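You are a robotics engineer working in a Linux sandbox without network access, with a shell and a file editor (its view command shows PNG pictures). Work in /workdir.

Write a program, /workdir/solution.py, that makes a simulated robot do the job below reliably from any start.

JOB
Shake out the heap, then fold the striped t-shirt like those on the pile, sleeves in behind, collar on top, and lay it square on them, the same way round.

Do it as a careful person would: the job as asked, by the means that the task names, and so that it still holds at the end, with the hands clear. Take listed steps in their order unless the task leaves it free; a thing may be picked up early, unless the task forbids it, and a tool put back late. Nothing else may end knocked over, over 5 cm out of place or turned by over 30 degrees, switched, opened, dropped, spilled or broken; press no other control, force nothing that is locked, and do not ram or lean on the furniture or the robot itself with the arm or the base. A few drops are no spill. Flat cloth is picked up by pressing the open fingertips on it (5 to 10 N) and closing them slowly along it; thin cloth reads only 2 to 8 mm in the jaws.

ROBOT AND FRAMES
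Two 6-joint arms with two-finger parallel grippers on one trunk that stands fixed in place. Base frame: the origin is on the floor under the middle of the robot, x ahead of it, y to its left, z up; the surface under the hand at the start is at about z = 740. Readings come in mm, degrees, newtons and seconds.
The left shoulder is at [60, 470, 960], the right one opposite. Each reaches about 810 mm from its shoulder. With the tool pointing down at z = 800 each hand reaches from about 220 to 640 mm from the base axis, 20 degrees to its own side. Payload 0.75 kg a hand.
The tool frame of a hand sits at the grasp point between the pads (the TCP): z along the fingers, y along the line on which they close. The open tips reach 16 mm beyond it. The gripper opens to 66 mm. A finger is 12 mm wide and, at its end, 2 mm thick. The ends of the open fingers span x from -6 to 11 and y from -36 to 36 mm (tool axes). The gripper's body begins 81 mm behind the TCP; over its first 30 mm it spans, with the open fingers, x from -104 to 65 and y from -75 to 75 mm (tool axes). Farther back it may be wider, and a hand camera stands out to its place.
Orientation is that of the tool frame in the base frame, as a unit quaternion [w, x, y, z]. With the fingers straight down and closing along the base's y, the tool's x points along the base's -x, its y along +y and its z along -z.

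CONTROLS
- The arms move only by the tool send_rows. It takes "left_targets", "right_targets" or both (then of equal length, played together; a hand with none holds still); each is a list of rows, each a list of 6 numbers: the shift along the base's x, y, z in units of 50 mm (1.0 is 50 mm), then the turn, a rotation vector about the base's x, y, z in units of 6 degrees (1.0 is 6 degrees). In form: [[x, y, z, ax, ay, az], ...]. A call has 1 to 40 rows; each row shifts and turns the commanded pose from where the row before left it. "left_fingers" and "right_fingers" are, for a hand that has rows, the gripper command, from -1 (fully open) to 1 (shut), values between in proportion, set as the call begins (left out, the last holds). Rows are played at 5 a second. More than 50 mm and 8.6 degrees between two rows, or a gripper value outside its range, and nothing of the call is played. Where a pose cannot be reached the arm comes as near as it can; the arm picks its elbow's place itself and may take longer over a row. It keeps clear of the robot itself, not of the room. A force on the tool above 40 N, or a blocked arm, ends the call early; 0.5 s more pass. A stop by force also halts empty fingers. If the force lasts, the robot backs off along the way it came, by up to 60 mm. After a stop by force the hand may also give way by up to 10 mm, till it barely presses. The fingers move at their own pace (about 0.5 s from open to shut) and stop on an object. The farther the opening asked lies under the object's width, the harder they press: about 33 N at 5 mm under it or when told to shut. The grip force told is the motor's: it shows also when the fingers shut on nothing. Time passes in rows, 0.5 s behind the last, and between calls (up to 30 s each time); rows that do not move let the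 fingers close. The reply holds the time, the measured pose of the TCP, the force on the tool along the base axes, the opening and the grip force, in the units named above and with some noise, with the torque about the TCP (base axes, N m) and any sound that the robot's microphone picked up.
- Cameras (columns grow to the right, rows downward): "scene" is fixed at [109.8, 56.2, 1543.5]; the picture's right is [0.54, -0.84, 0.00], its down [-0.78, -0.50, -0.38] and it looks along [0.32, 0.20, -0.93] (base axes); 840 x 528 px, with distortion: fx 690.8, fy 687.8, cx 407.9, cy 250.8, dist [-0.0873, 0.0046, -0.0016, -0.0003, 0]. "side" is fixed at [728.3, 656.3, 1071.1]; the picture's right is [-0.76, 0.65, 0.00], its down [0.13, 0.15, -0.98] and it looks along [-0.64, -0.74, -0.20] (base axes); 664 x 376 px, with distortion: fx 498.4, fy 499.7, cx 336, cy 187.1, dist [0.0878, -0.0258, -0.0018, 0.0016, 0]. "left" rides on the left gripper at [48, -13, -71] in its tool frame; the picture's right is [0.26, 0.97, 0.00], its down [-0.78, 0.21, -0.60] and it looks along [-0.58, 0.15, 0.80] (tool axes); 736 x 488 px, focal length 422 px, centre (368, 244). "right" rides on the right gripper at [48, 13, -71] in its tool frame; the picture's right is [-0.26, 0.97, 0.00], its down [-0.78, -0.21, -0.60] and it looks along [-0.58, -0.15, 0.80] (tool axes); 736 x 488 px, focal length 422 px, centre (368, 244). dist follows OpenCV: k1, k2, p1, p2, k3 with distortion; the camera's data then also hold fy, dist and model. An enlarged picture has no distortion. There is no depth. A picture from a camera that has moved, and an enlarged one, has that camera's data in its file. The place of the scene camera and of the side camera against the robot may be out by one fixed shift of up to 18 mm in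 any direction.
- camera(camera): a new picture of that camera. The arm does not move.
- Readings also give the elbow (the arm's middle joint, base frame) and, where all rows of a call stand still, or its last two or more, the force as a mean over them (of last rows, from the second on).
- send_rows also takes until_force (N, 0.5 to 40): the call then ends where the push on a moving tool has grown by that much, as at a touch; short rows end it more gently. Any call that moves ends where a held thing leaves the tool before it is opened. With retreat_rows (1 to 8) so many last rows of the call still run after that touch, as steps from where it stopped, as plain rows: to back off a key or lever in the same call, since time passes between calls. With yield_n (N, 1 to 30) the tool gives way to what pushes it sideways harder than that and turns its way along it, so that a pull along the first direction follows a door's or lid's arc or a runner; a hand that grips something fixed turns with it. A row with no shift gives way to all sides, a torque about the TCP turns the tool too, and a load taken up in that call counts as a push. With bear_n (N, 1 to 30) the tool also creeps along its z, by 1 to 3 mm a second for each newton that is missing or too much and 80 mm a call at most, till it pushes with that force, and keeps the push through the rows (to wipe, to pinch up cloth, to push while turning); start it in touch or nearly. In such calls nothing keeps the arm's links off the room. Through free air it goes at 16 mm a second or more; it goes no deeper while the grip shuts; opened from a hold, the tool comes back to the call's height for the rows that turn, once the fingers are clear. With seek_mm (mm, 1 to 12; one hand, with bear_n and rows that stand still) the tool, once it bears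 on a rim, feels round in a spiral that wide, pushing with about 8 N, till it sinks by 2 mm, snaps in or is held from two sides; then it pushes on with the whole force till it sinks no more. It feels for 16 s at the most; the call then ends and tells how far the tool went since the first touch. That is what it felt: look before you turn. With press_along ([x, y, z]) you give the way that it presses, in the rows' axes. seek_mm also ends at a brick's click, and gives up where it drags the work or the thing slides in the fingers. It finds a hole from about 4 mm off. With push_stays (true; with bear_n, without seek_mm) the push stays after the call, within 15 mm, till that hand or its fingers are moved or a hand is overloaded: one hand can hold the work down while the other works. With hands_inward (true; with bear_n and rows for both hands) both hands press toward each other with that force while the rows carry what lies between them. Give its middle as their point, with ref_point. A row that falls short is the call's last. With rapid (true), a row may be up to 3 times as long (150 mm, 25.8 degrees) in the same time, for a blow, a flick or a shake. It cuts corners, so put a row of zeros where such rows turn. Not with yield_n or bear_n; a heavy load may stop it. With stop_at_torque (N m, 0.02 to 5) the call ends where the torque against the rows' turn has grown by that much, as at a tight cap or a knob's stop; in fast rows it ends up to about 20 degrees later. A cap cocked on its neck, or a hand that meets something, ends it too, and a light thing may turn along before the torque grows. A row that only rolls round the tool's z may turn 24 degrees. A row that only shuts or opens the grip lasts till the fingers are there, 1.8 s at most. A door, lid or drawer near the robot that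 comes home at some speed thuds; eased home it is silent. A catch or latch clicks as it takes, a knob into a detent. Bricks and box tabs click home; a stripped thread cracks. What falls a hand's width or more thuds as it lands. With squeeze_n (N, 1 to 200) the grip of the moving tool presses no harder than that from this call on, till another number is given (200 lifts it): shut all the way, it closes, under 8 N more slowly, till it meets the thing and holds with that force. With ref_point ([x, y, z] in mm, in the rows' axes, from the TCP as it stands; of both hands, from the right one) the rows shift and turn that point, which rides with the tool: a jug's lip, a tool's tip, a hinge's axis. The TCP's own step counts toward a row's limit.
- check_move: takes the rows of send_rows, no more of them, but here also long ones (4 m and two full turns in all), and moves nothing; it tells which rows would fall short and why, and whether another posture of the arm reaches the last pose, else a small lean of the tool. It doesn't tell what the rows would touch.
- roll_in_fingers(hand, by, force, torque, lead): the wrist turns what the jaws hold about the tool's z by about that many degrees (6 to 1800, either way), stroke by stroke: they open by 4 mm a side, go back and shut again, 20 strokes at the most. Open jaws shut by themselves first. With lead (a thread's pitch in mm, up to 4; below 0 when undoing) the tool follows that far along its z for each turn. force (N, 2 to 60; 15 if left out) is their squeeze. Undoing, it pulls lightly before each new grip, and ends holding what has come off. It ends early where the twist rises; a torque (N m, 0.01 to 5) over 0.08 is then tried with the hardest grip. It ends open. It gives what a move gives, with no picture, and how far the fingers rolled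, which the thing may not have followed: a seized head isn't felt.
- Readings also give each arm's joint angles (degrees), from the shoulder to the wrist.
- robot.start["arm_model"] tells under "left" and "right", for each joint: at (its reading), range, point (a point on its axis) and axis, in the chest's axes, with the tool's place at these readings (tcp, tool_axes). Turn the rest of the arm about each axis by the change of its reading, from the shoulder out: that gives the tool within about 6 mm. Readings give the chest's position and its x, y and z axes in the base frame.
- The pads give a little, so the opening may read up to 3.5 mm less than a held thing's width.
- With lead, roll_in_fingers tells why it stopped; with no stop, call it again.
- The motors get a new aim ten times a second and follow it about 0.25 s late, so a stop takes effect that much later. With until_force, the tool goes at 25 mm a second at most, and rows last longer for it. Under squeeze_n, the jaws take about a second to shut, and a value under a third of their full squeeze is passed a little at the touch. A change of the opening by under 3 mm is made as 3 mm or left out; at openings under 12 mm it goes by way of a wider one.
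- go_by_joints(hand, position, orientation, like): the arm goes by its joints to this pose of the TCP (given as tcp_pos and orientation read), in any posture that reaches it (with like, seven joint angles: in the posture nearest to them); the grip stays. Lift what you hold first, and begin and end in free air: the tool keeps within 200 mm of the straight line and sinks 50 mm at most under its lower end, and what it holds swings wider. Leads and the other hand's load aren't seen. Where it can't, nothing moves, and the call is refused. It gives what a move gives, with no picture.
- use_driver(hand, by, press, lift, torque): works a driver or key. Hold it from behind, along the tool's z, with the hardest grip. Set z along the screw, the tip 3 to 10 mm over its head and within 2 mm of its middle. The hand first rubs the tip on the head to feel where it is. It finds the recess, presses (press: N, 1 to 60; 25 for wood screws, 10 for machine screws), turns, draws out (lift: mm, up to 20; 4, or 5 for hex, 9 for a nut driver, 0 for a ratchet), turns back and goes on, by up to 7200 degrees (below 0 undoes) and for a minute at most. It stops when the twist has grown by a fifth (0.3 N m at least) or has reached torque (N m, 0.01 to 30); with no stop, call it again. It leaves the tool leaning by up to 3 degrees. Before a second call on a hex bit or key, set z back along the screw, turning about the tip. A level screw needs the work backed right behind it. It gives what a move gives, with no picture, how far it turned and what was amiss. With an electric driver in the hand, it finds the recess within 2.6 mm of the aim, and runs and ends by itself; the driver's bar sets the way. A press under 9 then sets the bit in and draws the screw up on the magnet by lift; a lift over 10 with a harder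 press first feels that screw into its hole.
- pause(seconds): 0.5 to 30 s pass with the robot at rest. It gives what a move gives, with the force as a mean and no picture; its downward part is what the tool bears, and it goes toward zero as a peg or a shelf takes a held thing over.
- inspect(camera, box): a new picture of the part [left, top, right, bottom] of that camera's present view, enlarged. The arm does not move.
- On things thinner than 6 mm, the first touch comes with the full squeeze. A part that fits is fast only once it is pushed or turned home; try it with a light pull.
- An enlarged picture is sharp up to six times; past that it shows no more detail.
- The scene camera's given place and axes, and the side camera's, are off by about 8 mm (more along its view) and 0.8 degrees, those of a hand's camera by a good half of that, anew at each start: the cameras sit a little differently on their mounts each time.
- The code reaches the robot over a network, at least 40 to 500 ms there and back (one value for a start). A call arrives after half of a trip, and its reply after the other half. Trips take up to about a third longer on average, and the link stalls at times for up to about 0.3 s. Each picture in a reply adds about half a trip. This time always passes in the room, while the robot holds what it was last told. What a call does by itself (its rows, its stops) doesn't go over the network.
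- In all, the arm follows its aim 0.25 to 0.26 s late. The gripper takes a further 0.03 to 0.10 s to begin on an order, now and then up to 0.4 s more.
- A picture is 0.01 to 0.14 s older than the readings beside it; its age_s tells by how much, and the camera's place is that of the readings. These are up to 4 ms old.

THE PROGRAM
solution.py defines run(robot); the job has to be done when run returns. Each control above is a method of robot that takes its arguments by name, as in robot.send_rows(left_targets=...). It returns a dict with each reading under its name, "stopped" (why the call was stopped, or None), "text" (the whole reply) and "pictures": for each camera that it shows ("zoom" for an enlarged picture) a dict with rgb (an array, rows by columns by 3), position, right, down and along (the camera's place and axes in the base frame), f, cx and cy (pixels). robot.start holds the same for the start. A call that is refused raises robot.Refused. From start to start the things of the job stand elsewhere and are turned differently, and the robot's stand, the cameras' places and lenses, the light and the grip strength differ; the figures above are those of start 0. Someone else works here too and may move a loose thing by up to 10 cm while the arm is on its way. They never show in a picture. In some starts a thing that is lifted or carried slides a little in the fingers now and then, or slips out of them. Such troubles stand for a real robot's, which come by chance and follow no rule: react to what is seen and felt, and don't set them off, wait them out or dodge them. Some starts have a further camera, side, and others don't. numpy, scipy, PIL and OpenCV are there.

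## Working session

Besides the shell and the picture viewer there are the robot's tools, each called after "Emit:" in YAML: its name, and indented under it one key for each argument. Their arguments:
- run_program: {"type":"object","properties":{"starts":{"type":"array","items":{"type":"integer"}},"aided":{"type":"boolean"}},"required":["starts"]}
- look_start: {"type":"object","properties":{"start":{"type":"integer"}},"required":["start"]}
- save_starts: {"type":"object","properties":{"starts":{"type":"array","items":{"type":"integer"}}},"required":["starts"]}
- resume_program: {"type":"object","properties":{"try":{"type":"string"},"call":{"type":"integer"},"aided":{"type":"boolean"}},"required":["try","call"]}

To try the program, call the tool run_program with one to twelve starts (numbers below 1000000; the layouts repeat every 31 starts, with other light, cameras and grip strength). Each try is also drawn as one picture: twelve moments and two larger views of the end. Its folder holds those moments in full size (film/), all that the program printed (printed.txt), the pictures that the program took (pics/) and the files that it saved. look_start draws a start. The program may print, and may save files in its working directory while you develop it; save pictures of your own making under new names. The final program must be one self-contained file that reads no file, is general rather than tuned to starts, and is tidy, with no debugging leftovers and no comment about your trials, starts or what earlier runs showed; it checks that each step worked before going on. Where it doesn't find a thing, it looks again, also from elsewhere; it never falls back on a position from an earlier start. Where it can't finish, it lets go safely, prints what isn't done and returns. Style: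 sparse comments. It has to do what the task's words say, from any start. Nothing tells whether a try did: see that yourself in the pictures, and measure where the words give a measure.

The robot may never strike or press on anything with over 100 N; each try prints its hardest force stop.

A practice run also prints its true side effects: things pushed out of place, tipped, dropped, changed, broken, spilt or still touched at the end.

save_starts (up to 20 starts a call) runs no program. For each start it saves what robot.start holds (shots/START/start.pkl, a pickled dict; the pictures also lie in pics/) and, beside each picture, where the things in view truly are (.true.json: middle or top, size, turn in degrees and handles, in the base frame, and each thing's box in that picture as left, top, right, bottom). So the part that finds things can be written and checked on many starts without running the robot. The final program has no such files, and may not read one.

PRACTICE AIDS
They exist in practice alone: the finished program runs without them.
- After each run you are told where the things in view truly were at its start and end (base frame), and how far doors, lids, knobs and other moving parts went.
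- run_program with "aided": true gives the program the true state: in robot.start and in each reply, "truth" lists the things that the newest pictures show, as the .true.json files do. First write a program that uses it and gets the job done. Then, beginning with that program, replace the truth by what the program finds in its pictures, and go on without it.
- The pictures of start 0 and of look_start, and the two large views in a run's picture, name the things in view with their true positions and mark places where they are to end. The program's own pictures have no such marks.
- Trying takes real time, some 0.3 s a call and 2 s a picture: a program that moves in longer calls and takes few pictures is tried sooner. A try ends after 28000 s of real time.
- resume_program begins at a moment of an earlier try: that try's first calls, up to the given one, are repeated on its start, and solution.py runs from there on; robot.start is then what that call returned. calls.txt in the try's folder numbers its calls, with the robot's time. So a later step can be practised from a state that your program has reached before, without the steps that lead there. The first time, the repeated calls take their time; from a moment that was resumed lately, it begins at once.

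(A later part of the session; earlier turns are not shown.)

```bash
cd /workdir && cat dev/show2.py && cat dev/fake2.py && cat dev/e9.py | head -80 && ls runs | tail -30
```

```text
"""show2.py run starts tags: scene picture nearest before each log tag, rectified and shift-corrected via calls order."""
import sys,glob,json,cv2,numpy as np,os,re
run,starts,tags=sys.argv[1],sys.argv[2].split(','),sys.argv[3].split(','); per=int(sys.argv[4]) if len(sys.argv)>4 else 1; SC=float(os.environ.get('SC',0.42))
def proj(p,X):
    d=X-p['position']; x=d@p['right']/(d@p['along']); y=d@p['down']/(d@p['along'])
    k=p.get('dist',np.zeros(5)); r2=x*x+y*y; f=1+k[0]*r2+k[1]*r2*r2
    return np.stack([(x*f+2*k[2]*x*y+k[3]*(r2+2*x*x))*p['f']+p['cx'],(y*f+k[2]*(r2+2*y*y)+2*k[3]*x*y)*p.get('fy',p['f'])+p['cy']],-1)
WIN={'heap':(260,-260,745),'first':(260,-260,745),'second':(230,-230,745),'half':(230,-230,745),'strip':(140,-140,750),'placed':(370,60,830),'bundle':(370,60,830),'end':(620,260,830)}
rows=[]
for s in starts:
    d=f'runs/{run}_start{s}'; calls=[l.split() for l in open(d+'/calls.txt') if re.match(r'\s*\d+ ',l)]; T=dict(zip([f for f in sorted(glob.glob(d+'/pics/*.png')) if '/000_' not in f],[float(c[1]) for c in calls if c[3]=='camera']))
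    L=open(d+'/log.txt').read().split('\n'); ims=[]
    for tag in tags:
        tag,_,cam=tag.partition(':'); cam=cam or 'scene'; y0,y1,z=WIN[tag]; h=int(520*SC); w=int((y0-y1)*SC); x0,x1=690,170
        if z>800: w=int(h*(y0-y1)/350); x0,x1=530,180
        if cam!='scene': w=h
        ts=[float(re.search(r't=([\d.]+)',l).group(1)) for l in L if l.startswith(tag+' ')]
        fs=[f for f in sorted(glob.glob(d+f'/pics/*_{cam}.png')) if ts and 0<=T.get(f,-9)-ts[-1]+.01<3]
        if not fs: ims.append(np.zeros((h,w,3),'u1')); continue
        f=fs[0]; im=cv2.imread(f); p={k:np.array(v) for k,v in json.load(open(f[:-4]+'.json')).items()}
        if cam=='scene':
            X,Y=np.meshgrid(np.linspace(x0,x1,h),np.linspace(y0,y1,w),indexing='ij'); uv=proj(p,np.stack([X,Y,X*0+z],-1)).astype('f4'); im=cv2.remap(im,uv[...,0],uv[...,1],cv2.INTER_AREA)
        else:
            hsv=cv2.cvtColor(im,cv2.COLOR_BGR2HSV); m=cv2.erode(((hsv[...,0]>85)&(hsv[...,0]<115)&(hsv[...,1]>60)&(hsv[...,2]>50)).astype('u1'),np.ones((3,3)))
            y,x=np.nonzero(m); im=cv2.resize(cv2.getRectSubPix(im,(260,260),(float(np.median(x)),float(np.median(y))) if len(x) else (300,200)),(w,h),interpolation=cv2.INTER_AREA)
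        im=np.clip(im*(215/max(1,np.percentile(im,97))),0,255).astype('u1')
        if not ims: cv2.putText(im,s,(2,14),0,0.5,(0,0,0),3);cv2.putText(im,s,(2,14),0,0.5,(255,255,255),1)
        ims.append(im)
    rows.append(np.pad(np.hstack(ims),((0,2),(0,4),(0,0))))
while len(rows)%per: rows.append(rows[0]*0)
cv2.imwrite('view/m.jpg',np.vstack([np.hstack(rows[i:i+per]) for i in range(0,len(rows),per)]),[cv2.IMWRITE_JPEG_QUALITY,88])
"""Kinematic dry run of the real task code with synthetic masks: reach, joint limits, gaps, push planning."""
import pickle, json, sys, glob, numpy as np, importlib.util, os, cv2
from scipy.spatial.transform import Rotation as Rot
os.chdir('/tmp')
spec=importlib.util.spec_from_file_location('sol','/workdir/solution.py'); sol=importlib.util.module_from_spec(spec); spec.loader.exec_module(sol)
F=sol.Frame; qm=lambda q:Rot.from_quat([q[1],q[2],q[3],q[0]]).as_matrix()
O=np.array([(65,15),(20,75),(-20,75),(-104,10),(-104,-10),(-20,-75),(20,-75),(65,-15)],float)
O=np.concatenate([O+(np.roll(O,-1,0)-O)*f for f in (0,1/3,2/3)])
BOX=np.array([[x,y,z] for z in (-81,-111) for x,y in O]+[[0,0,z] for z in (16,-30,-160,-200)])
def rolls(h,tip,R):
    w=tip-R[:,2]*215.7-sol.shoulder(h); out,d=np.hypot(*w[:2]),min(605,np.linalg.norm(w))
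    t=np.arctan2(out,w[2])-np.arccos(np.clip((305.9**2+d*d-300**2)/(2*305.9*d),-1,1)); r=sol.unit([w[0],w[1],0])
    f=sol.unit(w-305.9*(np.sin(t)*r+np.cos(t)*sol.UP)); n=np.cross(sol.UP,r); a=sol.unit(np.cross(f,R[:,2]))
    ang=lambda u,v,ax:np.degrees(np.arctan2(np.cross(u,v)@ax,u@v))
    return ang(n,a,f),ang(a,R[:,1],R[:,2]),np.degrees(np.arccos(f@R[:,2]))
def poly(pts):
    m=np.zeros(sol.SPOTS.shape[:2],'u1'); p=np.array(pts)[:,:2]; cv2.fillPoly(m,[np.stack([(p[:,1]+620)/2,(p[:,0]-176)/2],1).round().astype('i4')],1); return m>0
rect=lambda f,a,b:[f(a*i,b*j) for i,j in((1,1),(1,-1),(-1,-1),(-1,1))]
class W: pass
class FV(sol.View):
    def __init__(s,pic,z,shift=0):
        s.shirt=poly(W.shirt if W.shirt is not None else rect(W.pile,112,98)); s.red=poly(rect(W.pile,114,94))&~s.shirt; s.green=poly([(406,W.tip),(300,W.tip-150),(520,W.tip-150)])
        s.inside=s.known=np.ones_like(s.red); s.light=s.red*0.
sol.View=FV
class R:
    class Refused(Exception): pass
    def __init__(s,n):
        s.start=pickle.load(open(f'/workdir/shots/{n}/start.pkl','rb')); T={}
        for k in (n,n+31):
            for f in glob.glob(f'/workdir/shots/{k}/pics/*.true.json'):
                for t in json.load(open(f))['things']: T[t['name']]=t
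        p=T.get('t-shirt board',dict(centre=[380,430],yaw=-90)); W.pile=W.home=F(p['centre'],p['yaw']+90); W.tip=max(c[1] for c in T['green shorts']['corners']) if 'green shorts' in T else -285
        h=T['striped t-shirt']; c=np.array(h['centre']); A,B=[np.array(q)+sol.unit(q-c)*12 for q in h['own_corners'][2:]]; n_=np.cross(sol.UP,sol.unit(B-A))
        W.shirt=[A,c+n_*85,B,c-n_*85]; s.st=dict(s.start); s.n=0; s.msgs=[]; s.pushes=0; s.rel=0; s.prev={}
    def camera(s,camera): return dict(pictures={camera:None})
    def go_by_joints(s,**k): raise SystemExit
    def send_rows(s,**k):
        st=dict(s.st); s.n+=1
        P={h:(np.array(st[h+'_tcp_pos']),qm(st[h+'_orientation'])) for h in sol.HANDS}
        n=max(len(k.get(h+'_targets',[])) for h in sol.HANDS); assert n<=40
        bad={}
        def note(key,val,lim,*info):
            if val<lim and (key not in bad or val<bad[key][0]): bad[key]=(round(val),*info)
        for i in range(n):
            for h in sol.HANDS:
                rows=k.get(h+'_targets')
                if not rows: continue
                r=np.array(rows[i]); lim=3 if k.get('rapid') else 1; p,Rm=P[h]
                assert np.linalg.norm(r[:3])<=lim+1e-6 and np.linalg.norm(r[3:])*6<=8.6*lim,r
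                p=p+r[:3]*50; Rm=Rot.from_rotvec(r[3:]*6,degrees=True).as_matrix()@Rm; P[h]=p,Rm; tip=p+Rm[:,2]*16; at=(h[0],*[int(v) for v in tip],'lean',round(np.degrees(np.arccos(min(1,-Rm[2,2])))))
                note('margin',sol.margin(h,tip,Rm),8,*at); note('plate',sol.base_gap(tip,Rm),-1,*at); B=p+BOX[:48]@Rm.T; note('low',B[:,2].min(),756,*at)
                j5,j7,j6=rolls(h,tip,Rm); note('j7',175-abs(j7),6,*at); note('j5',120-abs(j5),0,*at); note('j6',j6,8,*at)
                if s.pushes==0 or not W.pushing:
                    L=abs(W.pile.local(B))-(115,95); note('pile',np.maximum(L.max(1),B[:,2]-811).min(),4,*at)
            A,B=[p+BOX@Rm.T for p,Rm in P.values()]; note('gap',np.linalg.norm(A[:,None]-B,axis=2).min(),26)
        if bad: s.msgs.append((s.n,[f.function for f in __import__('inspect').stack()[2:7] if f.function not in('path','move','run','<module>')],bad))
        for h,(p,Rm) in P.items():
            q=Rot.from_matrix(Rm).as_quat(); st[h+'_tcp_pos']=list(p); st[h+'_orientation']=[q[3],*q[:3]]
            if h+'_fingers' in k: st[h+'_gripper_width']=max(4,(1-k[h+'_fingers'])*33)
        st['t']+=n*0.2+0.6; s.st=st; return st
W.pushing=False
pb=sol.Job.push_board
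def push(self,*a,**k):
    self.robot.pushes+=1; W.pushing=True; f=pb(self,*a,**k); W.pushing=False; e=np.random.randn(3)*(3,3,2); W.pile=F(f.origin[:2]+e[:2],f.angle+e[2]); self.robot.track.append(W.pile); return f
sol.Job.push_board=push
rl=sol.Job.release
def release(self,hands,opening):
    y=np.mean([self.arms.aim[h][0][1] for h in hands]); who=sys._getframe(1).f_code.co_name
    if len(hands)==1: d=self.arms.aim[hands[0]][0]-W.shirt[0]; d[2]=0; W.shirt=[W.shirt[0]+d*1.3]+[p+d*.5 for p in W.shirt[1:]]
    elif who=='shake_out': W.shirt=[(250,y+155),(250,y-155),(480,y-160),(530,y-225),(530,y+225),(480,y+160)]
    elif who=='spread': W.y=y; W.sides={1:161,-1:161}; W.shirt=[(210,y+161),(210,y-161),(633,y-161),(633,y+161)]
    elif who=='fold_side': W.sides[1 if y>W.y else -1]=87; W.shirt=[(210,W.y+W.sides[1]),(210,W.y-W.sides[-1]),(633,W.y-W.sides[-1]),(633,W.y+W.sides[1])]
    else: W.shirt=None
    rl(self,hands,opening)
sol.Job.release=release
for n in (map(int,sys.argv[1:]) if sys.argv[1:] else range(31)):
    r=R(n); r.track=[]; sol.run(r); print(n,'calls',r.n,'t',round(r.st['t']),W.home,r.track if len(sys.argv)>1 else (len(r.track),W.pile))
    for m in r.msgs: print('    ',*m)


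def snap(b, *cams):
    for c in cams:
        b.last = dict(b.last, truth=b.robot.camera(camera=c).get('truth'))


def aside(b, hands=HANDS):
    b.move({h: (np.array([380, 340 * SIDE[h], 1050.]), tool()) for h in hands})


def look(b, tag):
    aside(b); snap(b, 'scene'); b.say(tag)



def flat(p):
    return np.array([p[0], p[1], TABLE], float)


def resync(b, h, tip, rot):
    q = Rotation.from_matrix(rot).as_quat()
    b.last = b.robot.go_by_joints(hand=h, position=list(tip - rot[:, 2] * TIP), orientation=[q[3], *q[:3]], like=b.last[h + '_joint angles'])
    b.aim[h] = (tip, rot); b.say('resync')


def stroke(b, pile, travel, turn, V):
    lean, z, step, flip = V
    k = -np.sign(travel)
    def board(f):
        chord = travel * f * np.sinc(np.radians(turn) * f / 2 / np.pi)
        return Frame(pile.origin + way(pile.angle + turn * f / 2 + 90) * chord, pile.angle + turn * f)
    while True:
        s = np.clip(105 ** 2 * np.radians(turn) / travel, -80, 80)
        if min(board(f)(s, k * 113)[0] for f in (0, 1)) > 265 or abs(turn) < 1: break
        turn *= 0.9
    def at(f, gap=0, dz=0):
        F = board(f)
        return {'left': (F(s, k * (113.5 + gap), dz + z), tool(F.angle - 90 * (k if flip else 1), lean, F.angle - 90 * k))}
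    b.path([at(0, 35, 130), at(0, 20, 20), dict(at(0, 20), step=10)], opening=66)
    b.path([at(f) for f in np.linspace(0, 1, 5)], step=step); b.say('pushed')
    b.path([at(1, 25, 10), at(1, 40, 130)])
    return board(1)


def see(b):
    b.move({'left': (np.array([330, min(620, b.aim['left'][0][1]), 1080.]), tool(-90))}); snap(b, 'left')
    t = truth(b.last, 'red t'); bd = truth(b.last, 'board'); log('   red', t['centre'], t['yaw'] + 90, 'board', bd and (bd['centre'], bd['yaw'] + 90))
    t = bd or t
    return Frame(t['centre'], t['yaw'] + 90)


def run(robot):
    try:
        work(robot)
    except Exception:
        import traceback; log(traceback.format_exc()); print('EXC')


def work(robot):
    b = Arms(robot)
    s = truth(robot.start, 'striped')
    A, B, c = flat(s['own_corners'][2]), flat(s['own_corners'][3]), flat(s['centre'])
    aside(b); snap(b, 'scene')
    A = A + unit(c - A) * 14; B = B + unit(c - B) * 10
    G = {'left': (B, level_grip('left', B, -90 + wrap(heading(B - c) + 90, 180), 20, 45)), 'right': (A, level_grip('right', A, 90 + wrap(heading(A - c) - 90, 180), 20, 60))}
    for z in (130, 80, 45):
        b.move({h: (p + UP * z, tool(*g)) for h, (p, g) in G.items()}, opening=66); snap(b, 'left', 'right')
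        log('HOVER', z, *[round(float(v), 2) for h in HANDS for v in [*b.pose(h)[0], *b.pose(h)[1].ravel()]])
    b.move(b.shifted(HANDS, UP * 130)); aside(b)
    b.move({'left': (np.array([330, 450, 1080.]), tool(-90))})
    VS = [(10, -2, 20, 0), (10, 3, 10, 0), (0, -2, 20, 0), (18, 3, 10, 1), (18, 6, 20, 1), (10, 6, 20, 1)]
    k0 = int(c[0]) % 6
    P = home = see(b)
    near = c[1] + 300
    for i in range(6):
        V = VS[(i + k0) % 6]
        far = max(home.origin[1], near + 170); ang = [home.angle, 25, -25][i % 3]
        for step in range(4):
            if step == 0: turn = -P.angle; travel = -max(30, abs(np.radians(turn)) * 105 ** 2 / 70)
015_start52
015_start58
015_start59
015_start63
015_start74
015_start87
016_start10
016_start13
016_start2
016_start20
016_start21
016_start22
016_start27
016_start28
016_start5
016_start6
016_start8
016_start9
017_start62
017_start65
017_start66
017_start67
017_start69
017_start70
017_start73
017_start75
017_start82
017_start83
017_start88
017_start90
```

```bash
cd /workdir && cat runs/017_start62/log.txt | cut -c1-260; cat runs/017_start62/calls.txt | head -120 | cut -c1-100
```

```text
variant 0 {'v0': 85, 'v1': 82, 'w': 54, 'opening': 66, 'depth': 7, 'lean': 28}
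heap t=4.3 real=8 l:[ 329.  559. 1080.] e[-1. -1.  0.] F[-10.  -4.  -8.] w66.1 r:[ 327. -560. 1089.] e[-3.  0.  9.] F[-10.   5. -10.] w66.1
    hem [356. 175. 741.] [428. 162. 741.] slv [453.  48. 741.] [403. 246. 741.] neck [507. 111. 745.] 0.21 851.0
  ends {'left': array([398., 284., 740.]), 'right': array([458.,  50., 740.])} (np.float64(-168.0), np.float64(448.0))
  peek left [398. 284. 740.] [ -1. -15.   0.] True
  peek right [458.  50. 740.] [-8. -7.  0.] True
  grips {'left': (array([407., 245., 740.]), (-67.53573489792481, 20)), 'right': (array([447.,  69., 740.]), (66.25209966563179, 32))}
press t=10.7 real=27 l:[412. 242. 745.] e[ 4. -3. 12.] F[-3.  3. 20.] w40.3 r:[445.  69. 748.] e[-2.  0. 15.] F[-14. -15.  12.] w39.8
    hem [356. 175. 741.] [428. 162. 741.] slv [457.  52. 740.] [405. 244. 741.] neck [507. 111. 745.] 0.2 850.0
shut t=16.3 real=114 l:[411. 240. 745.] e[ 4. -5. 12.] F[-4.  2. 18.] w5.4 r:[448.  69. 747.] e[ 1. -0. 14.] F[-6. -9.  9.] w3.4
    hem [357. 176. 741.] [428. 162. 741.] slv [447.  58. 740.] [410. 243. 745.] neck [507. 110. 745.] 0.2 849.0
laid t=26.7 real=285 l:[513. 239. 773.] e[-7.  2.  1.] F[-13.   5.   2.] w3.1 r:[ 517. -173.  779.] e[-3. -0.  7.] F[-16. -10.   2.] w3.2
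    hem [238. 213. 742.] [235. -95. 753.] slv [ 517. -183.  776.] [513. 241. 774.] neck [441.  32. 741.] 0.67 791.0
first t=31.9 real=313 l:[ 332.  557. 1073.] e[ 2. -3. -7.] F[ 1. -1. -7.] w49.7 r:[ 331. -556. 1080.] e[1. 4. 0.] F[ 1. -1. -8.] w50.2
    hem [239. 213. 742.] [237. -95. 753.] slv [ 522. -171.  751.] [519. 243. 758.] neck [441.  33. 742.] 0.68 774.0
  corners {'left': array([248., 212., 740.]), 'right': array([253., -89., 740.])} 100072.0 (np.float64(-182.0), np.float64(438.0))
  peek left [248. 212. 740.] [4. 2. 0.] True
  peek right [253. -89. 740.] [-3. -1.  0.] True
  grips {'left': (array([270., 184., 740.]), (-0.3403691805652187, 0)), 'right': (array([268., -61., 740.]), (-0.3403691805652187, 0))}
press t=37.5 real=328 l:[269. 186. 743.] e[-1.  2. 10.] F[-8. 10. 25.] w40.3 r:[265. -65. 744.] e[-4. -5. 11.] F[-4. -6.  5.] w40.0
    hem [241. 212. 741.] [239. -98. 752.] slv [ 522. -171.  751.] [519. 243. 758.] neck [441.  33. 742.] 0.68 774.0
shut t=43.0 real=406 l:[272. 182. 744.] e[ 2. -2. 11.] F[-5.  6. 20.] w6.5 r:[266. -64. 744.] e[-3. -4. 11.] F[-4. -7.  6.] w4.3
    hem [244. 195. 741.] [248. -89. 753.] slv [ 522. -171.  751.] [518. 243. 759.] neck [441.  33. 742.] 0.65 774.0
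laid t=54.1 real=551 l:[240. 129. 766.] e[0. 2. 4.] F[-4.  6.  2.] w3.1 r:[ 241. -140.  778.] e[ 1. -3. 16.] F[-3. -3.  2.] w4.9
    hem [209. 139. 760.] [ 229. -160.  760.] slv [ 497. -160.  741.] [519. 176. 755.] neck [615. -35. 742.] 0.87 789.0
  outline (624,2 @4.1) hem 218.0 last 592.0 [[149.56931147373652, 157.35368345616615, 158.43502488526502, 208.11083374460193, 177.43567831942696], [-151.2411943755718, -159.9902966696487, -160.47266182547236, -190.59006606500643, -165.69738814933788]]
second t=59.1 real=572 l:[ 328.  554. 1080.] e[-2. -6. -0.] F[-8. -3. -7.] w34.9 r:[ 327. -559. 1091.] e[-3.  1. 11.] F[-10.   4.  -9.] w34.7
    hem [194. 115. 742.] [ 224. -183.  744.] slv [ 500. -164.  741.] [504. 176. 755.] neck [613. -32. 742.] 0.89 772.0
  grips {'left': (array([577.,  81., 740.]), (-5.879520650358941, 32)), 'right': (array([253.,  60., 740.]), (4.120479349641059, 0))}
press t=64.8 real=589 l:[583.  77. 748.] e[ 5. -3. 15.] F[-3.  1. 14.] w34.4 r:[253.  60. 743.] e[-0. -0. 10.] F[ 6. 18.  9.] w34.0
    hem [195. 118. 742.] [ 224. -184.  744.] slv [ 500. -164.  741.] [508. 176. 756.] neck [616. -35. 742.] 0.89 772.0
shut t=70.3 real=654 l:[583.  77. 748.] e[ 6. -4. 15.] F[ 3. -4. 14.] w6.7 r:[253.  59. 743.] e[-0. -1. 10.] F[ 4. 11.  8.] w7.0
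    hem [194. 102. 742.] [ 216. -178.  752.] slv [ 501. -164.  741.] [517. 173. 753.] neck [622. -22. 743.] 0.86 772.0
under t=74.7 real=711 l:[575.  74. 753.] e[-3.  2. -5.] F[ 7. -5.  1.] w3.2 r:[255.  46. 766.] e[ 1. -7.  8.] F[ -2. -10.   5.] w3.4
    hem [199.  21. 742.] [ 217. -180.  750.] slv [ 500. -164.  741.] [505.  65. 745.] neck [619. -21. 744.] 0.69 777.0
  grips {'left': (array([ 265., -109.,  740.]), (-25.87952065035894, 12)), 'right': (array([589., -83., 740.]), (14.120479349641059, 32))}
press t=85.9 real=747 l:[ 269. -114.  747.] e[ 4. -5. 14.] F[  3. -13.  16.] w33.8 r:[587. -83. 749.] e[-2.  0. 16.] F[-6. -4.  9.] w34.4
    hem [199.  21. 742.] [ 220. -186.  750.] slv [ 500. -164.  741.] [505.  64. 744.] neck [621. -22. 744.] 0.71 772.0
shut t=91.4 real=789 l:[ 271. -114.  747.] e[ 6. -4. 14.] F[-1.  5. 15.] w6.3 r:[588. -84. 748.] e[-1. -1. 15.] F[-9. -9.  8.] w6.5
    hem [198.  18. 742.] [ 230. -170.  752.] slv [ 503. -164.  741.] [504.  63. 744.] neck [620. -25. 742.] 0.69 773.0
under t=96.0 real=857 l:[267. -99. 756.] e[ 2.  2. -2.] F[ 3. -6.  5.] w2.9 r:[585. -75. 764.] e[-3.  0.  6.] F[-9. -4.  4.] w3.1
    hem [193.  22. 742.] [237. -53. 741.] slv [538. -77. 741.] [499.  62. 745.] neck [612. -23. 750.] 0.48 776.0
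  outline (626,3 @3.0) hem 208.0 last 598.0 [[86.06203390864809, 89.51090297895475, 82.56032134996104, 92.20758379332983, 88.59584222299769], [-84.33334972233128, -83.08820193143895, -85.63134100160401, -84.38619321071167, -84.003262687396]]
strip t=103.1 real=899 l:[ 328.  560. 1080.] e[-2. -0.  0.] F[-8. -4. -8.] w22.0 r:[ 334. -558. 1083.] e[4. 2. 3.] F[ 2. -0. -7.] w22.0
    hem [193.  22. 742.] [237. -52. 742.] slv [538. -78. 741.] [499.  62. 745.] neck [613. -21. 752.] 0.48 770.0
  pile 600.0 (385,514 @4.0) ([388.0, 506.0, 801.0], 6.0)
  push (385,514 @4.0) travel -310 turn -4 drift -46 offset 19 -> (350,202 @0.0)
pushed t=115.2 real=916 l:[368. 320. 741.] e[-1.  9.  3.] F[-8. 15. 14.] w65.9 r:[ 334. -558. 1086.] e[4. 2. 6.] F[ 5. -0. -2.] w22.0
    hem [193.  22. 742.] [237. -52. 742.] slv [538. -78. 741.] [499.  62. 745.] neck [613. -21. 752.] 0.48 770.0
  pile 600.0 (351,217 @-6.8) None
  push (351,217 @-6.8) travel -15 turn 7 drift -1 offset -80 -> (350,202 @-0.0)
pushed t=127.9 real=931 l:[269. 319. 742.] e[-1.  8.  4.] F[-4. 17. 21.] w66.1 r:[ 333. -558. 1087.] e[3. 2. 7.] F[ 3. -0.  0.] w22.0
    hem [193.  22. 742.] [237. -52. 742.] slv [538. -78. 741.] [499.  62. 745.] neck [613. -21. 752.] 0.48 770.0
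  pile 600.0 (350,202 @0.3) None
  outline (626,3 @3.0) hem 208.0 last 598.0 [[86.02580816398567, 89.46177913385286, 82.49720781666632, 92.02862602309443, 88.5101570139339], [-84.37005804202792, -84.82524459216407, -85.79785305541205, -84.46268741948009, -86.08731985995013]]
  grips {'left': (array([416.,  46., 740.]), (92.96593361661738, -5)), 'right': (array([421., -62., 740.]), (-87.03406638338262, -28))}
press t=138.2 real=952 l:[418.  46. 746.] e[ 2. -0. 13.] F[-5.  5. 14.] w66.1 r:[420. -63. 745.] e[-1. -1. 12.] F[-3. -2.  7.] w65.9
    hem [194.  23. 742.] [237. -52. 742.] slv [538. -78. 741.] [498.  61. 744.] neck [613. -20. 750.] 0.48 770.0
shut t=140.1 real=989 l:[418.  43. 745.] e[ 2. -3. 12.] F[-3.  4. 14.] w7.9 r:[420. -63. 744.] e[-1. -1. 11.] F[-6. -4.  5.] w6.1
    hem [219.  25. 742.] [249. -56. 742.] slv [521. -83. 741.] [473.  60. 744.] neck [588. -21. 742.] 0.43 775.0
up t=142.7 real=1042 l:[ 457.   48. 1023.] e[  2.  -2. -27.] F[-2. -0. -8.] w7.6 r:[ 462.  -60. 1032.] e[  1.   1. -18.] F[ 3.  3. -6.] w5.6
    hem [437.  25. 828.] [465. -48. 821.] slv [437. -11. 895.] [432.   5. 933.] neck [488. -26. 864.] 0.11 1054.0
placed t=146.8 real=1107 l:[272. 256. 831.] e[-0. -1. -2.] F[10. -6. -3.] w7.6 r:[277. 141. 824.] e[ 4. -5. -9.] F[11. 24.  0.] w5.6
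    hem [432. 246. 827.] [472. 151. 818.] slv [397. 205. 828.] [364. 217. 823.] neck [445. 185. 837.] 0.24 861.0
bundle t=153.8 real=1155 l:[ 328.  558. 1080.] e[-2. -2. -0.] F[-9. -3. -8.] w25.6 r:[ 329. -556. 1090.] e[-1.  4. 10.] F[-10.   5. -10.] w25.6
    hem [434. 245. 823.] [472. 152. 817.] slv [398. 205. 826.] [365. 217. 823.] neck [447. 185. 835.] 0.26 856.0
  push (350,202 @0.3) travel 310 turn 4 drift 47 offset -15 -> (385,514 @4.0)
pushed t=166.4 real=1224 l:[379. 392. 742.] e[  2. -12.   4.] F[  4. -16.  15.] w66.1 r:[ 329. -559. 1091.] e[-1.  1. 11.] F[-5.  2. -2.] w25.6
    hem [462. 555. 822.] [512. 466. 818.] slv [432. 511. 826.] [397. 519. 823.] neck [482. 496. 835.] 0.26 856.0
  pile 600.0 (394,502 @13.5) ([382.0, 501.0, 801.0], 3.0)
end t=171.8 real=1242 l:[ 329.  561. 1078.] e[-1.  1. -2.] F[-9. -3. -9.] w65.5 r:[ 329. -559. 1091.] e[-1.  1. 11.] F[-4.  2. -0.] w25.6
    hem [462. 556. 822.] [512. 467. 818.] slv [432. 512. 826.] [397. 520. 823.] neck [483. 497. 834.] 0.26 856.0
1 3.4 s send_rows
2 3.4 s camera
3 4.3 s send_rows
4 4.3 s camera
5 8.7 s send_rows
6 8.7 s camera
7 8.8 s camera
8 10.7 s send_rows
9 16.3 s send_rows
10 19.7 s send_rows
11 23.1 s send_rows
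12 26.7 s send_rows
13 27.8 s send_rows
14 29.0 s send_rows
15 31.9 s send_rows
16 32.0 s camera
17 35.6 s send_rows
18 35.7 s camera
19 35.8 s camera
20 37.5 s send_rows
21 43.0 s send_rows
22 46.6 s send_rows
23 48.7 s send_rows
24 54.1 s send_rows
25 55.0 s send_rows
26 56.2 s send_rows
27 59.1 s send_rows
28 59.2 s camera
29 64.8 s send_rows
30 70.3 s send_rows
31 74.7 s send_rows
32 75.6 s send_rows
33 76.8 s send_rows
34 80.3 s send_rows
35 85.9 s send_rows
36 91.4 s send_rows
37 96.0 s send_rows
38 97.5 s send_rows
39 98.6 s send_rows
40 102.3 s send_rows
41 103.1 s send_rows
42 103.1 s camera
43 104.4 s send_rows
44 104.5 s camera
45 106.1 s send_rows
46 109.9 s send_rows
47 115.2 s send_rows
48 116.8 s send_rows
49 119.7 s send_rows
50 119.8 s camera
51 121.6 s send_rows
52 125.7 s send_rows
53 127.9 s send_rows
54 129.4 s send_rows
55 132.5 s send_rows
56 132.5 s camera
57 133.4 s send_rows
58 133.4 s camera
59 138.2 s send_rows
60 140.1 s send_rows
61 142.7 s send_rows
62 146.8 s send_rows
63 146.8 s camera
64 148.7 s send_rows
65 149.8 s send_rows
66 153.8 s send_rows
67 153.8 s camera
68 153.9 s camera
69 157.1 s send_rows
70 161.0 s send_rows
71 166.4 s send_rows
72 167.9 s send_rows
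73 171.0 s send_rows
74 171.0 s camera
75 171.8 s send_rows
```

```bash
cd /workdir && python3 dev/show2.py 017 62,67,70,82,83,90 second,strip,bundle,bundle:side 2 && ls runs/017_start62 runs/017_start62/film && cat shots/0/pics/000_scene.true.json | python3 -m json.tool --compact | cut -c1-3000
```

```text
runs/017_start62:
calls.txt
film
film.png
log.txt
pics
printed.txt
solution.py

runs/017_start62/film:
00_0s.png
01_11s.png
02_29s.png
03_43s.png
04_59s.png
05_70s.png
06_91s.png
07_103s.png
08_120s.png
09_133s.png
10_154s.png
11_172s.png
{"time_s":0.0,"things":[{"name":"striped t-shirt","centre":[434.0,156.0,772.0],"corners":[[352.0,234.0,744.0],[445.0,29.0,748.0],[516.0,85.0,742.0],[394.0,272.0,743.0]],"top_z":851.0,"own_corners":[[356.0,174.0,741.0],[428.0,161.0,741.0],[453.0,47.0,741.0],[403.0,246.0,741.0]],"lies_open":0.21,"neck":[507.0,110.0,745.0],"box":[362,168,555,312]},{"name":"folded red t-shirt","centre":[388.0,506.0,801.0],"size":[189.0,229.0,21.0],"yaw":-84.0,"tilt":0,"foot_top_z":[790.0,811.0],"box":[100,39,301,213]},{"name":"folded grey t-shirt","centre":[395.0,507.0,780.0],"size":[189.0,229.0,21.0],"yaw":-83.0,"tilt":0,"foot_top_z":[767.0,792.0],"box":[109,98,304,221]},{"name":"folded yellow t-shirt","centre":[391.0,507.0,759.0],"size":[189.0,229.0,21.0],"yaw":-85.0,"tilt":0,"foot_top_z":[749.0,770.0],"box":[129,107,306,225]},{"name":"t-shirt board","centre":[392.0,506.0,744.0],"size":[215.0,255.0,9.0],"yaw":-84.0,"tilt":0,"foot_top_z":[740.0,749.0],"box":[91,50,332,253]},{"name":"yo-yo","centre":[240.0,-220.0,755.0],"size":[50.0,50.0,30.0],"yaw":90.0,"tilt":0,"foot_top_z":[740.0,770.0],"box":[655,534,677,537]},{"name":"green shorts","centre":[423.0,-319.0,768.0],"corners":[[306.0,-344.0,748.0],[406.0,-435.0,755.0],[543.0,-330.0,756.0],[406.0,-185.0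,749.0]],"top_z":839.0,"own_corners":[[377.0,-302.0,741.0],[404.0,-411.0,741.0],[454.0,-372.0,743.0],[471.0,-335.0,741.0]],"lies_open":0.25,"neck":[543.0,-330.0,756.0],"box":[727,372,861,535]}]}
```

View /workdir/view/m.jpg

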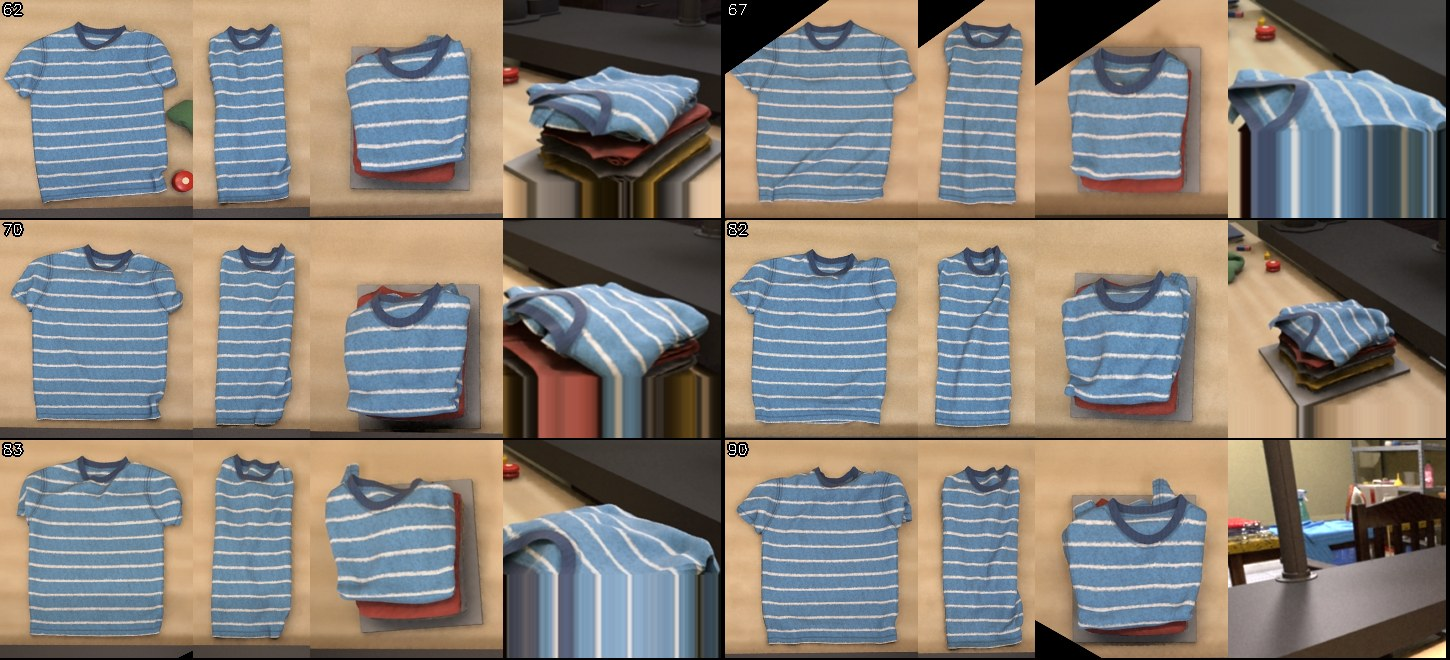

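```bash
cd /workdir && cp dev/task.py dev/task_017.py && grep -h -A1 -E "^(shut|up|placed|bundle) " runs/017_start{67,70,82,83,90}/log.txt | grep -E "^(up|placed|bundle)" | cut -c1-150; grep -h variant runs/017_start{67,70,82,83,90}/log.txt; grep -h -B1 -A3 '!!' runs/017*/log.txt | cut -c1-260; which gcc cc g++ clang
```

```text
up t=140.9 real=1040 l:[ 475.   50. 1025.] e[  2.  -1. -25.] F[10. -9. -0.] w4.0 r:[ 469.  -59. 1027.] e[  2.   2. -23.] F[-1.  1. -8.] w6.9
placed t=145.1 real=1089 l:[270. 290. 834.] e[-1.  3.  1.] F[10. -3. -6.] w4.0 r:[270. 171. 824.] e[ 7. -4. -9.] F[10. 24.  2.] w7.3
bundle t=158.0 real=1196 l:[ 329.  559. 1083.] e[-1. -1.  3.] F[-10.  -4.  -8.] w26.1 r:[ 330. -555. 1086.] e[-0.  5.  6.] F[-10.   4.  -9.] w26.4
up t=152.2 real=1106 l:[ 461.   35. 1022.] e[ -0.  -1. -28.] F[-3.  3. -9.] w6.9 r:[ 456.  -77. 1028.] e[  1.  -1. -22.] F[-2. -1. -9.] w5.4
placed t=156.5 real=1157 l:[235. 267. 837.] e[-1.  1.  4.] F[12. -7. -5.] w6.9 r:[233. 149. 821.] e[  3.  -5. -12.] F[ 8. 24. -1.] w5.4
bundle t=169.4 real=1261 l:[ 327.  559. 1083.] e[-3. -1.  3.] F[-10.  -4. -10.] w26.1 r:[ 328. -558. 1085.] e[-2.  2.  5.] F[ -9.   4. -11.] w26.4
up t=163.4 real=1152 l:[ 467.   53. 1027.] e[  2.  -3. -23.] F[-2.  1. -8.] w6.0 r:[ 464.  -54. 1028.] e[  0.   3. -22.] F[-0.  1. -8.] w6.2
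placed t=167.6 real=1203 l:[265. 285. 835.] e[ 0. -1.  2.] F[10. -2. -5.] w6.2 r:[258. 169. 818.] e[  6.  -6. -15.] F[10. 24.  0.] w6.4
bundle t=175.7 real=1255 l:[ 330.  556. 1083.] e[ 0. -4.  3.] F[-9. -3. -7.] w26.2 r:[ 331. -552. 1086.] e[1. 8. 6.] F[-9.  3. -8.] w26.4
up t=144.1 real=1027 l:[ 472.   47. 1025.] e[  2.   0. -25.] F[-1. -1. -7.] w7.4 r:[ 465.  -63. 1025.] e[ -1.   2. -25.] F[ 0.  0. -8.] w5.6
placed t=148.6 real=1080 l:[268. 278. 836.] e[-0.  2.  3.] F[10. -4. -4.] w7.4 r:[276. 161. 826.] e[ 5. -3. -7.] F[10. 22.  2.] w5.6
bundle t=159.8 real=1176 l:[ 330.  558. 1085.] e[ 0. -2.  5.] F[-9. -3. -8.] w26.4 r:[ 326. -556. 1086.] e[-4.  4.  6.] F[-10.   3.  -9.] w25.7
up t=152.1 real=1104 l:[ 456.   61. 1023.] e[ -1.   2. -27.] F[ 1. -1. -8.] w6.0 r:[ 465.  -50. 1026.] e[  5.   2. -24.] F[-2. -1. -9.] w7.4
placed t=156.5 real=1156 l:[237. 277. 833.] e[-3.  4.  0.] F[11. -5. -4.] w6.0 r:[253. 156. 822.] e[  7.  -5. -11.] F[10. 24. -0.] w7.7
bundle t=168.9 real=1241 l:[ 327.  562. 1082.] e[-3.  2.  2.] F[-9. -5. -8.] w26.2 r:[ 331. -555. 1083.] e[1. 5. 3.] F[-11.   3.  -9.] w26.4
variant 5 {'v0': 85, 'v1': 82, 'w': 54, 'opening': 66, 'depth': 7, 'lean': 28}
variant 8 {'v0': 85, 'v1': 82, 'w': 54, 'opening': 66, 'depth': 12, 'lean': 28}
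variant 20 {'v0': 85, 'v1': 82, 'w': 54, 'opening': 54, 'depth': 12, 'lean': 28}
variant 21 {'v0': 85, 'v1': 82, 'w': 54, 'opening': 54, 'depth': 7, 'lean': 28}
variant 28 {'v0': 85, 'v1': 82, 'w': 54, 'opening': 54, 'depth': 7, 'lean': 28}
  push (330,200 @-0.8) travel 388 turn -7 drift -20 offset 2 -> (339,589 @-8.1)
!! t=185.1 real=1310 l:[328. 422. 742.] e[  2. -58.   4.] F[ 4.  3. -0.] w65.5 r:[ 329. -559. 1089.] e[-1.  1.  9.] F[ 3. -1.  2.] w25.6
    ['stopped in row 26 (left hand): the force on the tool passed its limit at 40 N (the readings are from after the stop); the commanded pose is now the measured one']
    hem [397. 569. 816.] [442. 454. 809.] slv [369. 532. 844.] [380. 576. 839.] neck [422. 533. 820.] 0.26 860.0
Traceback (most recent call last):
--
    hem [208. 138. 754.] [ 215. -131.  742.] slv [ 490. -181.  741.] [512. 168. 747.] neck [602. -19. 742.] 0.83 774.0
!! t=72.3 real=657 l:[614.  73. 748.] e[ 5.  5. 19.] F[12. -8.  2.] w59.5 r:[272. 103. 744.] e[ 1.  0. 11.] F[-2. -3.  2.] w1.8
    ['stopped in row 5 (left hand): the force on the tool passed its limit at 40 N (the readings are from after the stop); the commanded pose is now the measured one']
    hem [208. 138. 754.] [ 215. -131.  742.] slv [ 490. -181.  741.] [513. 168. 747.] neck [602. -19. 742.] 0.83 774.0
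Traceback (most recent call last):
--
  push (366,541 @4.5) travel -318 turn -5 drift -29 offset 13 -> (350,222 @0.0)
!! t=153.5 real=1019 l:[375. 464. 741.] e[ 12. 133.   3.] F[-2. -3.  1.] w66.0 r:[ 334. -559. 1087.] e[4. 1. 7.] F[-2.  0. -1.] w22.2
    ['stopped in row 18 (left hand): the force on the tool passed its limit at 40 N (the readings are from after the stop); the commanded pose is now the measured one']
    hem [202.  31. 742.] [209. -23. 743.] slv [521. -47. 745.] [528.  89. 741.] neck [616.   4. 742.] 0.49 776.0
Traceback (most recent call last):which: no gcc in (/usr/local/sbin:/usr/local/bin:/usr/sbin:/usr/bin:/sbin:/bin)
which: no cc in (/usr/local/sbin:/usr/local/bin:/usr/sbin:/usr/bin:/sbin:/bin)
which: no g++ in (/usr/local/sbin:/usr/local/bin:/usr/sbin:/usr/bin:/sbin:/bin)
which: no clang in (/usr/local/sbin:/usr/local/bin:/usr/sbin:/usr/bin:/sbin:/bin)
```

```bash
cd /workdir && sed -n '/^def resync/,$p' runs/016_start13/solution.py | head -5; sed -n '/^def flat/,$p' runs/016_start13/solution.py | cut -c1-220 | head -170
```

```text
def flat(p):
    return np.array([p[0], p[1], TABLE], float)


def under(b, F, h, v0, v1, a0=398, a1=58):
    k = SIDE[h]; o = HANDS[h == 'left']
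    P = {h: F(-a1, v1 * k), o: F(-a0, v0 * k)}
    G = {g: level_grip(g, P[g], F.angle) for g in HANDS}; log('grips', G)
    pinch(b, {g: (P[g], G[g]) for g in HANDS}, opening=34)
    pts = [(-60, 70), (-145, 140), (-125, 105), (-55, 42), (-8, 18)]
    b.path([{g: (P[g] + F.left * k * w + UP * z, leaned(tool(G[g][0], min(G[g][1], 0)), 22, F.angle - 90 * k) if i > 1 else tool(*G[g])) for g in HANDS} for i, (w, z) in enumerate(pts)], step=30); b.say('under')
    release(b, HANDS, 22)
    aside(b)


def pile_pose(b):
    b.move({'left': (np.array([300, 700, 1050.]), tool())}); snap(b, 'scene')
    t = truth(b.last, 'red t')
    if not t:
        b.move({'left': (np.array([250, 450, 1100.]), tool())}); snap(b, 'left'); t = truth(b.last, 'red t')
    log('pile', t['centre'], t['yaw'] + 90)
    return Frame(t['centre'], t['yaw'] + 90)


def push(b, A, B, k, rho=105):
    h = 'left'
    c0, a0, c1, a1 = A.origin, A.angle, B.origin, B.angle
    turn = np.radians(a1 - a0); d = c1 - c0
    n = way(heading(d) - (a0 + a1) / 2)
    s = (rho ** 2 * turn / np.linalg.norm(d) + k * 107.5 * n[0]) / n[1]
    log('push offset', s); s = np.clip(s, max(-85, 305 - min(c0[0], c1[0])), 85)
    def at(f, gap=0, dz=0):
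        a = a0 + (a1 - a0) * f
        c = c0 + (way(heading(d) + (f - 1) * (a1 - a0) / 2) * np.linalg.norm(d) * (np.sin(f * turn / 2) / np.sin(turn / 2) if abs(turn) > 1e-3 else f))
        return {h: (c + way(a) * s + way(a + 90) * k * (107.5 + 6 + gap) + UP * (dz - 2), tool(a - 90, 10, a - 90 * k))}
    b.path([at(0, 40, 130), at(0, 22, 20), dict(at(0, 22), step=10)], opening=66); b.say('down')
    b.path([at(0)] + [at(f) for f in np.linspace(0, 1, 5)[1:]], step=20); b.say('pushed')
    b.path([at(1, 25, 10), at(1, 45, 140)])


def grab(b, F, a, w, yaw, lean, slack=10):
    P = {h: F(-a, w * SIDE[h]) for h in HANDS}
    G = {h: level_grip(h, P[h], F.angle - yaw * SIDE[h], lean, slack) for h in HANDS}; log('grips', G)
    pinch(b, {h: (P[h], G[h]) for h in HANDS})


def run(robot):
    try:
        work(robot)
    except Exception:
        import traceback; log(traceback.format_exc()); print('EXC')


def work(robot):
    b = Arms(robot)
    s = truth(robot.start, 'striped')
    A, B, c = flat(s['own_corners'][2]), flat(s['own_corners'][3]), flat(s['centre'])
    V = 0
    kind, v0, v1, w = {
        445: ('S1', 84, 84, 70), 454: ('S1', 84, 84, 56), 412: ('S1', 84, 84, 46), 376: ('S1', 68, 86, 50),
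        441: ('S1', 78, 86, 60), 371: ('S1', 72, 72, 56), 472: ('S1', 72, 72, 46), 483: ('S1', 88, 72, 56),
        421: ('S1', 78, 78, 78), 437: ('S3', 80, 80, 40), 453: ('S3', 80, 80, 60), 456: ('S3', 80, 80, 50)}[int(round(c[0]))]
    log('variant', kind, v0, v1, w)
    A = A + unit(c - A) * 14; B = B + unit(c - B) * 10
    pinch(b, {'left': (B, level_grip('left', B, -90 + wrap(heading(B - c) + 90, 180), 20, 45)), 'right': (A, level_grip('right', A, 90 + wrap(heading(A - c) - 90, 180), 20, 60))}, hover=130)
    O = Frame([0, 0], 0, 0)
    hang = lambda x, z, lean=25: pair(O, x, 205, z, 90, lean)
    b.path([b.shifted(HANDS, UP * 100), hang(430, 1190)]); b.say('high')
    shake(b, hang(430, 1190), 140, 2)
    b.path([hang(262, 1070), hang(262, 1010), hang(520, 772, 10)]); b.say('laid')
    release(b, HANDS, 50)
    look(b, 'first')
    s = truth(b.last, 'striped')
    H = {'left': flat(s['own_corners'][0]), 'right': flat(s['own_corners'][1])}
    F = Frame((H['left'] + H['right']) / 2, heading(H['left'] - H['right']) - 90)
    P = {h: H[h] + F.ahead * 18 - F.left * SIDE[h] * 22 for h in HANDS}
    pinch(b, {h: (P[h], level_grip(h, P[h], F.angle)) for h in HANDS})
    hem = lambda x, z, lean=30, **k: dict(pair(O, x, 132, z, 15, lean, 30), **k)
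    b.path([hem(330, 900, 15), hem(450, 1260)]); b.say('high')
    if V == 0:
        shake(b, hem(450, 1260), 100, 1)
        b.path([hem(640, 1230)]); snap(b, 'side')
        b.path([hem(640, 1160), hem(285, 800, 10), hem(240, 762, 0)])
    elif V == 1:
        b.move(hem(600, 1255)); shake(b, hem(600, 1255), 90, 2)
        b.path([hem(640, 1200, step=12)]); b.wait(HANDS, 5); snap(b, 'side')
        b.path([hem(640, 1155), hem(285, 800, 10), hem(240, 762, 0)], step=25)
    elif V == 2:
        shake(b, hem(450, 1260), 100, 2)
        b.path([hem(620, 1200, step=20)]); b.wait(HANDS, 5); snap(b, 'side')
        b.path([hem(640, 1130), hem(600, 1070), hem(275, 790, 10), hem(240, 762, 0)], step=35)
    else:
        shake(b, hem(450, 1260), 100, 1); snap(b, 'side')
        b.path([hem(560, 1200), hem(640, 1165), hem(285, 800, 10), hem(240, 762, 0)])
    b.say('laid')
    release(b, HANDS, 35)
    look(b, 'second')
    s = truth(b.last, 'striped')
    neck = flat(s['neck']); u = unit(neck - (flat(s['own_corners'][0]) + flat(s['own_corners'][1])) / 2)
    F = Frame(neck + u * 17, heading(u)); log('frame', F)

    T = Frame((420, 0), 0)
    if kind == 'S3':
        T = Frame((382, 0), 0)
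        grab(b, F, 222, 120, 90, 20)
        b.path([pair(F, s, 120, z, 90, 25, 75) for s, z in [(-160, 90), (-105, 260)]], step=35); snap(b, 'side')
        b.path([pair(T, s, 120, z, 90, 25, 70) for s, z in [(125, 250), (118, 205), (0, 85), (-98, 22)]], step=35)
        release(b, HANDS, 24); look(b, 'RESULT crossed')
        s = truth(b.last, 'striped'); F = Frame(flat(s['neck']) + u * 17, 0)
        for h in HANDS:
            k = SIDE[h]; o = HANDS[h == 'left']
            P = {h: F(-58, v1 * k), o: F(-208, v0 * k)}
            G = {h: (-100 * k, 26), o: (70 * k, 30)}
            pinch(b, {g: (P[g], G[g]) for g in HANDS}, opening=w)
            pts = [(-55, 70), (-125, 135), (-115, 105), (-55, 50), (-4, 26)]
            b.path([{g: (P[g] + F.left * k * d + UP * z, tool(G[g][0], 30, -80 * SIDE[g])) for g in HANDS} for d, z in pts], step=30); b.say('under')
            release(b, HANDS, 24); look(b, 'RESULT side'); snap(b, 'side')
        return
    for h in HANDS:
        under(b, F, h, v0, v1)
    snap(b, 'scene'); b.say('RESULT strip')
    s = truth(b.last, 'striped'); F = Frame(flat(s['neck']) + u * 17, F.angle); log('frame', F)
    two = lambda G, s, w, z, lean=30: pair(G, s, w, z, -90, lean, 80)
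    pinch(b, {'left': (F(-222, w), (F.angle + 90, -5)), 'right': (F(-222, -w), (F.angle - 90, -28))})
    b.path([two(F, -160, w + 2, 90, 24), two(F, -85, w + 2, 280)], step=35)
    low = max(26, w - 32)
    lays = [[(125, w + 2, 250), (118, w + 2, 205), (0, w + 2, 85), (-98, w + 2, 22)],
            [(125, w + 2, 250, 55), (118, w + 2, 205, 55), (0, w + 2, 85, 50), (-98, w + 2, 22)],
            [(125, low, 250, 40), (118, low, 205, 40), (0, low, 85, 35), (-98, w + 2, 22)],
            [(125, w + 2, 250), (118, w + 2, 205), (60, w + 2, 170), (-50, w + 2, 120), (-148, w + 2, 22)],
            [(125, low, 250, 40), (118, low, 205, 40), (70, low, 155, 40), (0, w + 2, 85), (-98, w + 2, 22)]]
    for i, lay in enumerate(lays):
        b.move(two(T, *lay[0]), step=35); b.wait(HANDS, 2)
        if i < 3: snap(b, 'side')
        b.path([two(T, *p) for p in lay[1:]], step=35)
        if i < len(lays) - 1:
            snap(b, 'scene'); b.say(f'RESULT lay{i}')
            b.path([two(T, 0, w + 2, 110), two(T, 110, w + 2, 260)], step=35)
    release(b, HANDS, 24); look(b, 'RESULT released'); snap(b, 'side')
    s = truth(b.last, 'striped'); F = Frame(flat(s['neck']) + u * 17, 0)
    pinch(b, {h: (F(-62, 80 * SIDE[h]), level_grip(h, F(-62, 80 * SIDE[h]), -30 * SIDE[h], 20)) for h in HANDS}, opening=40)
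    b.path([pair(F, -62, w, z, 30, 35, 70) for w, z in [(62, 50), (50, 85), (55, 55), (80, 30)]], step=25)
    release(b, HANDS, 24); look(b, 'RESULT tucked'); snap(b, 'side')
```

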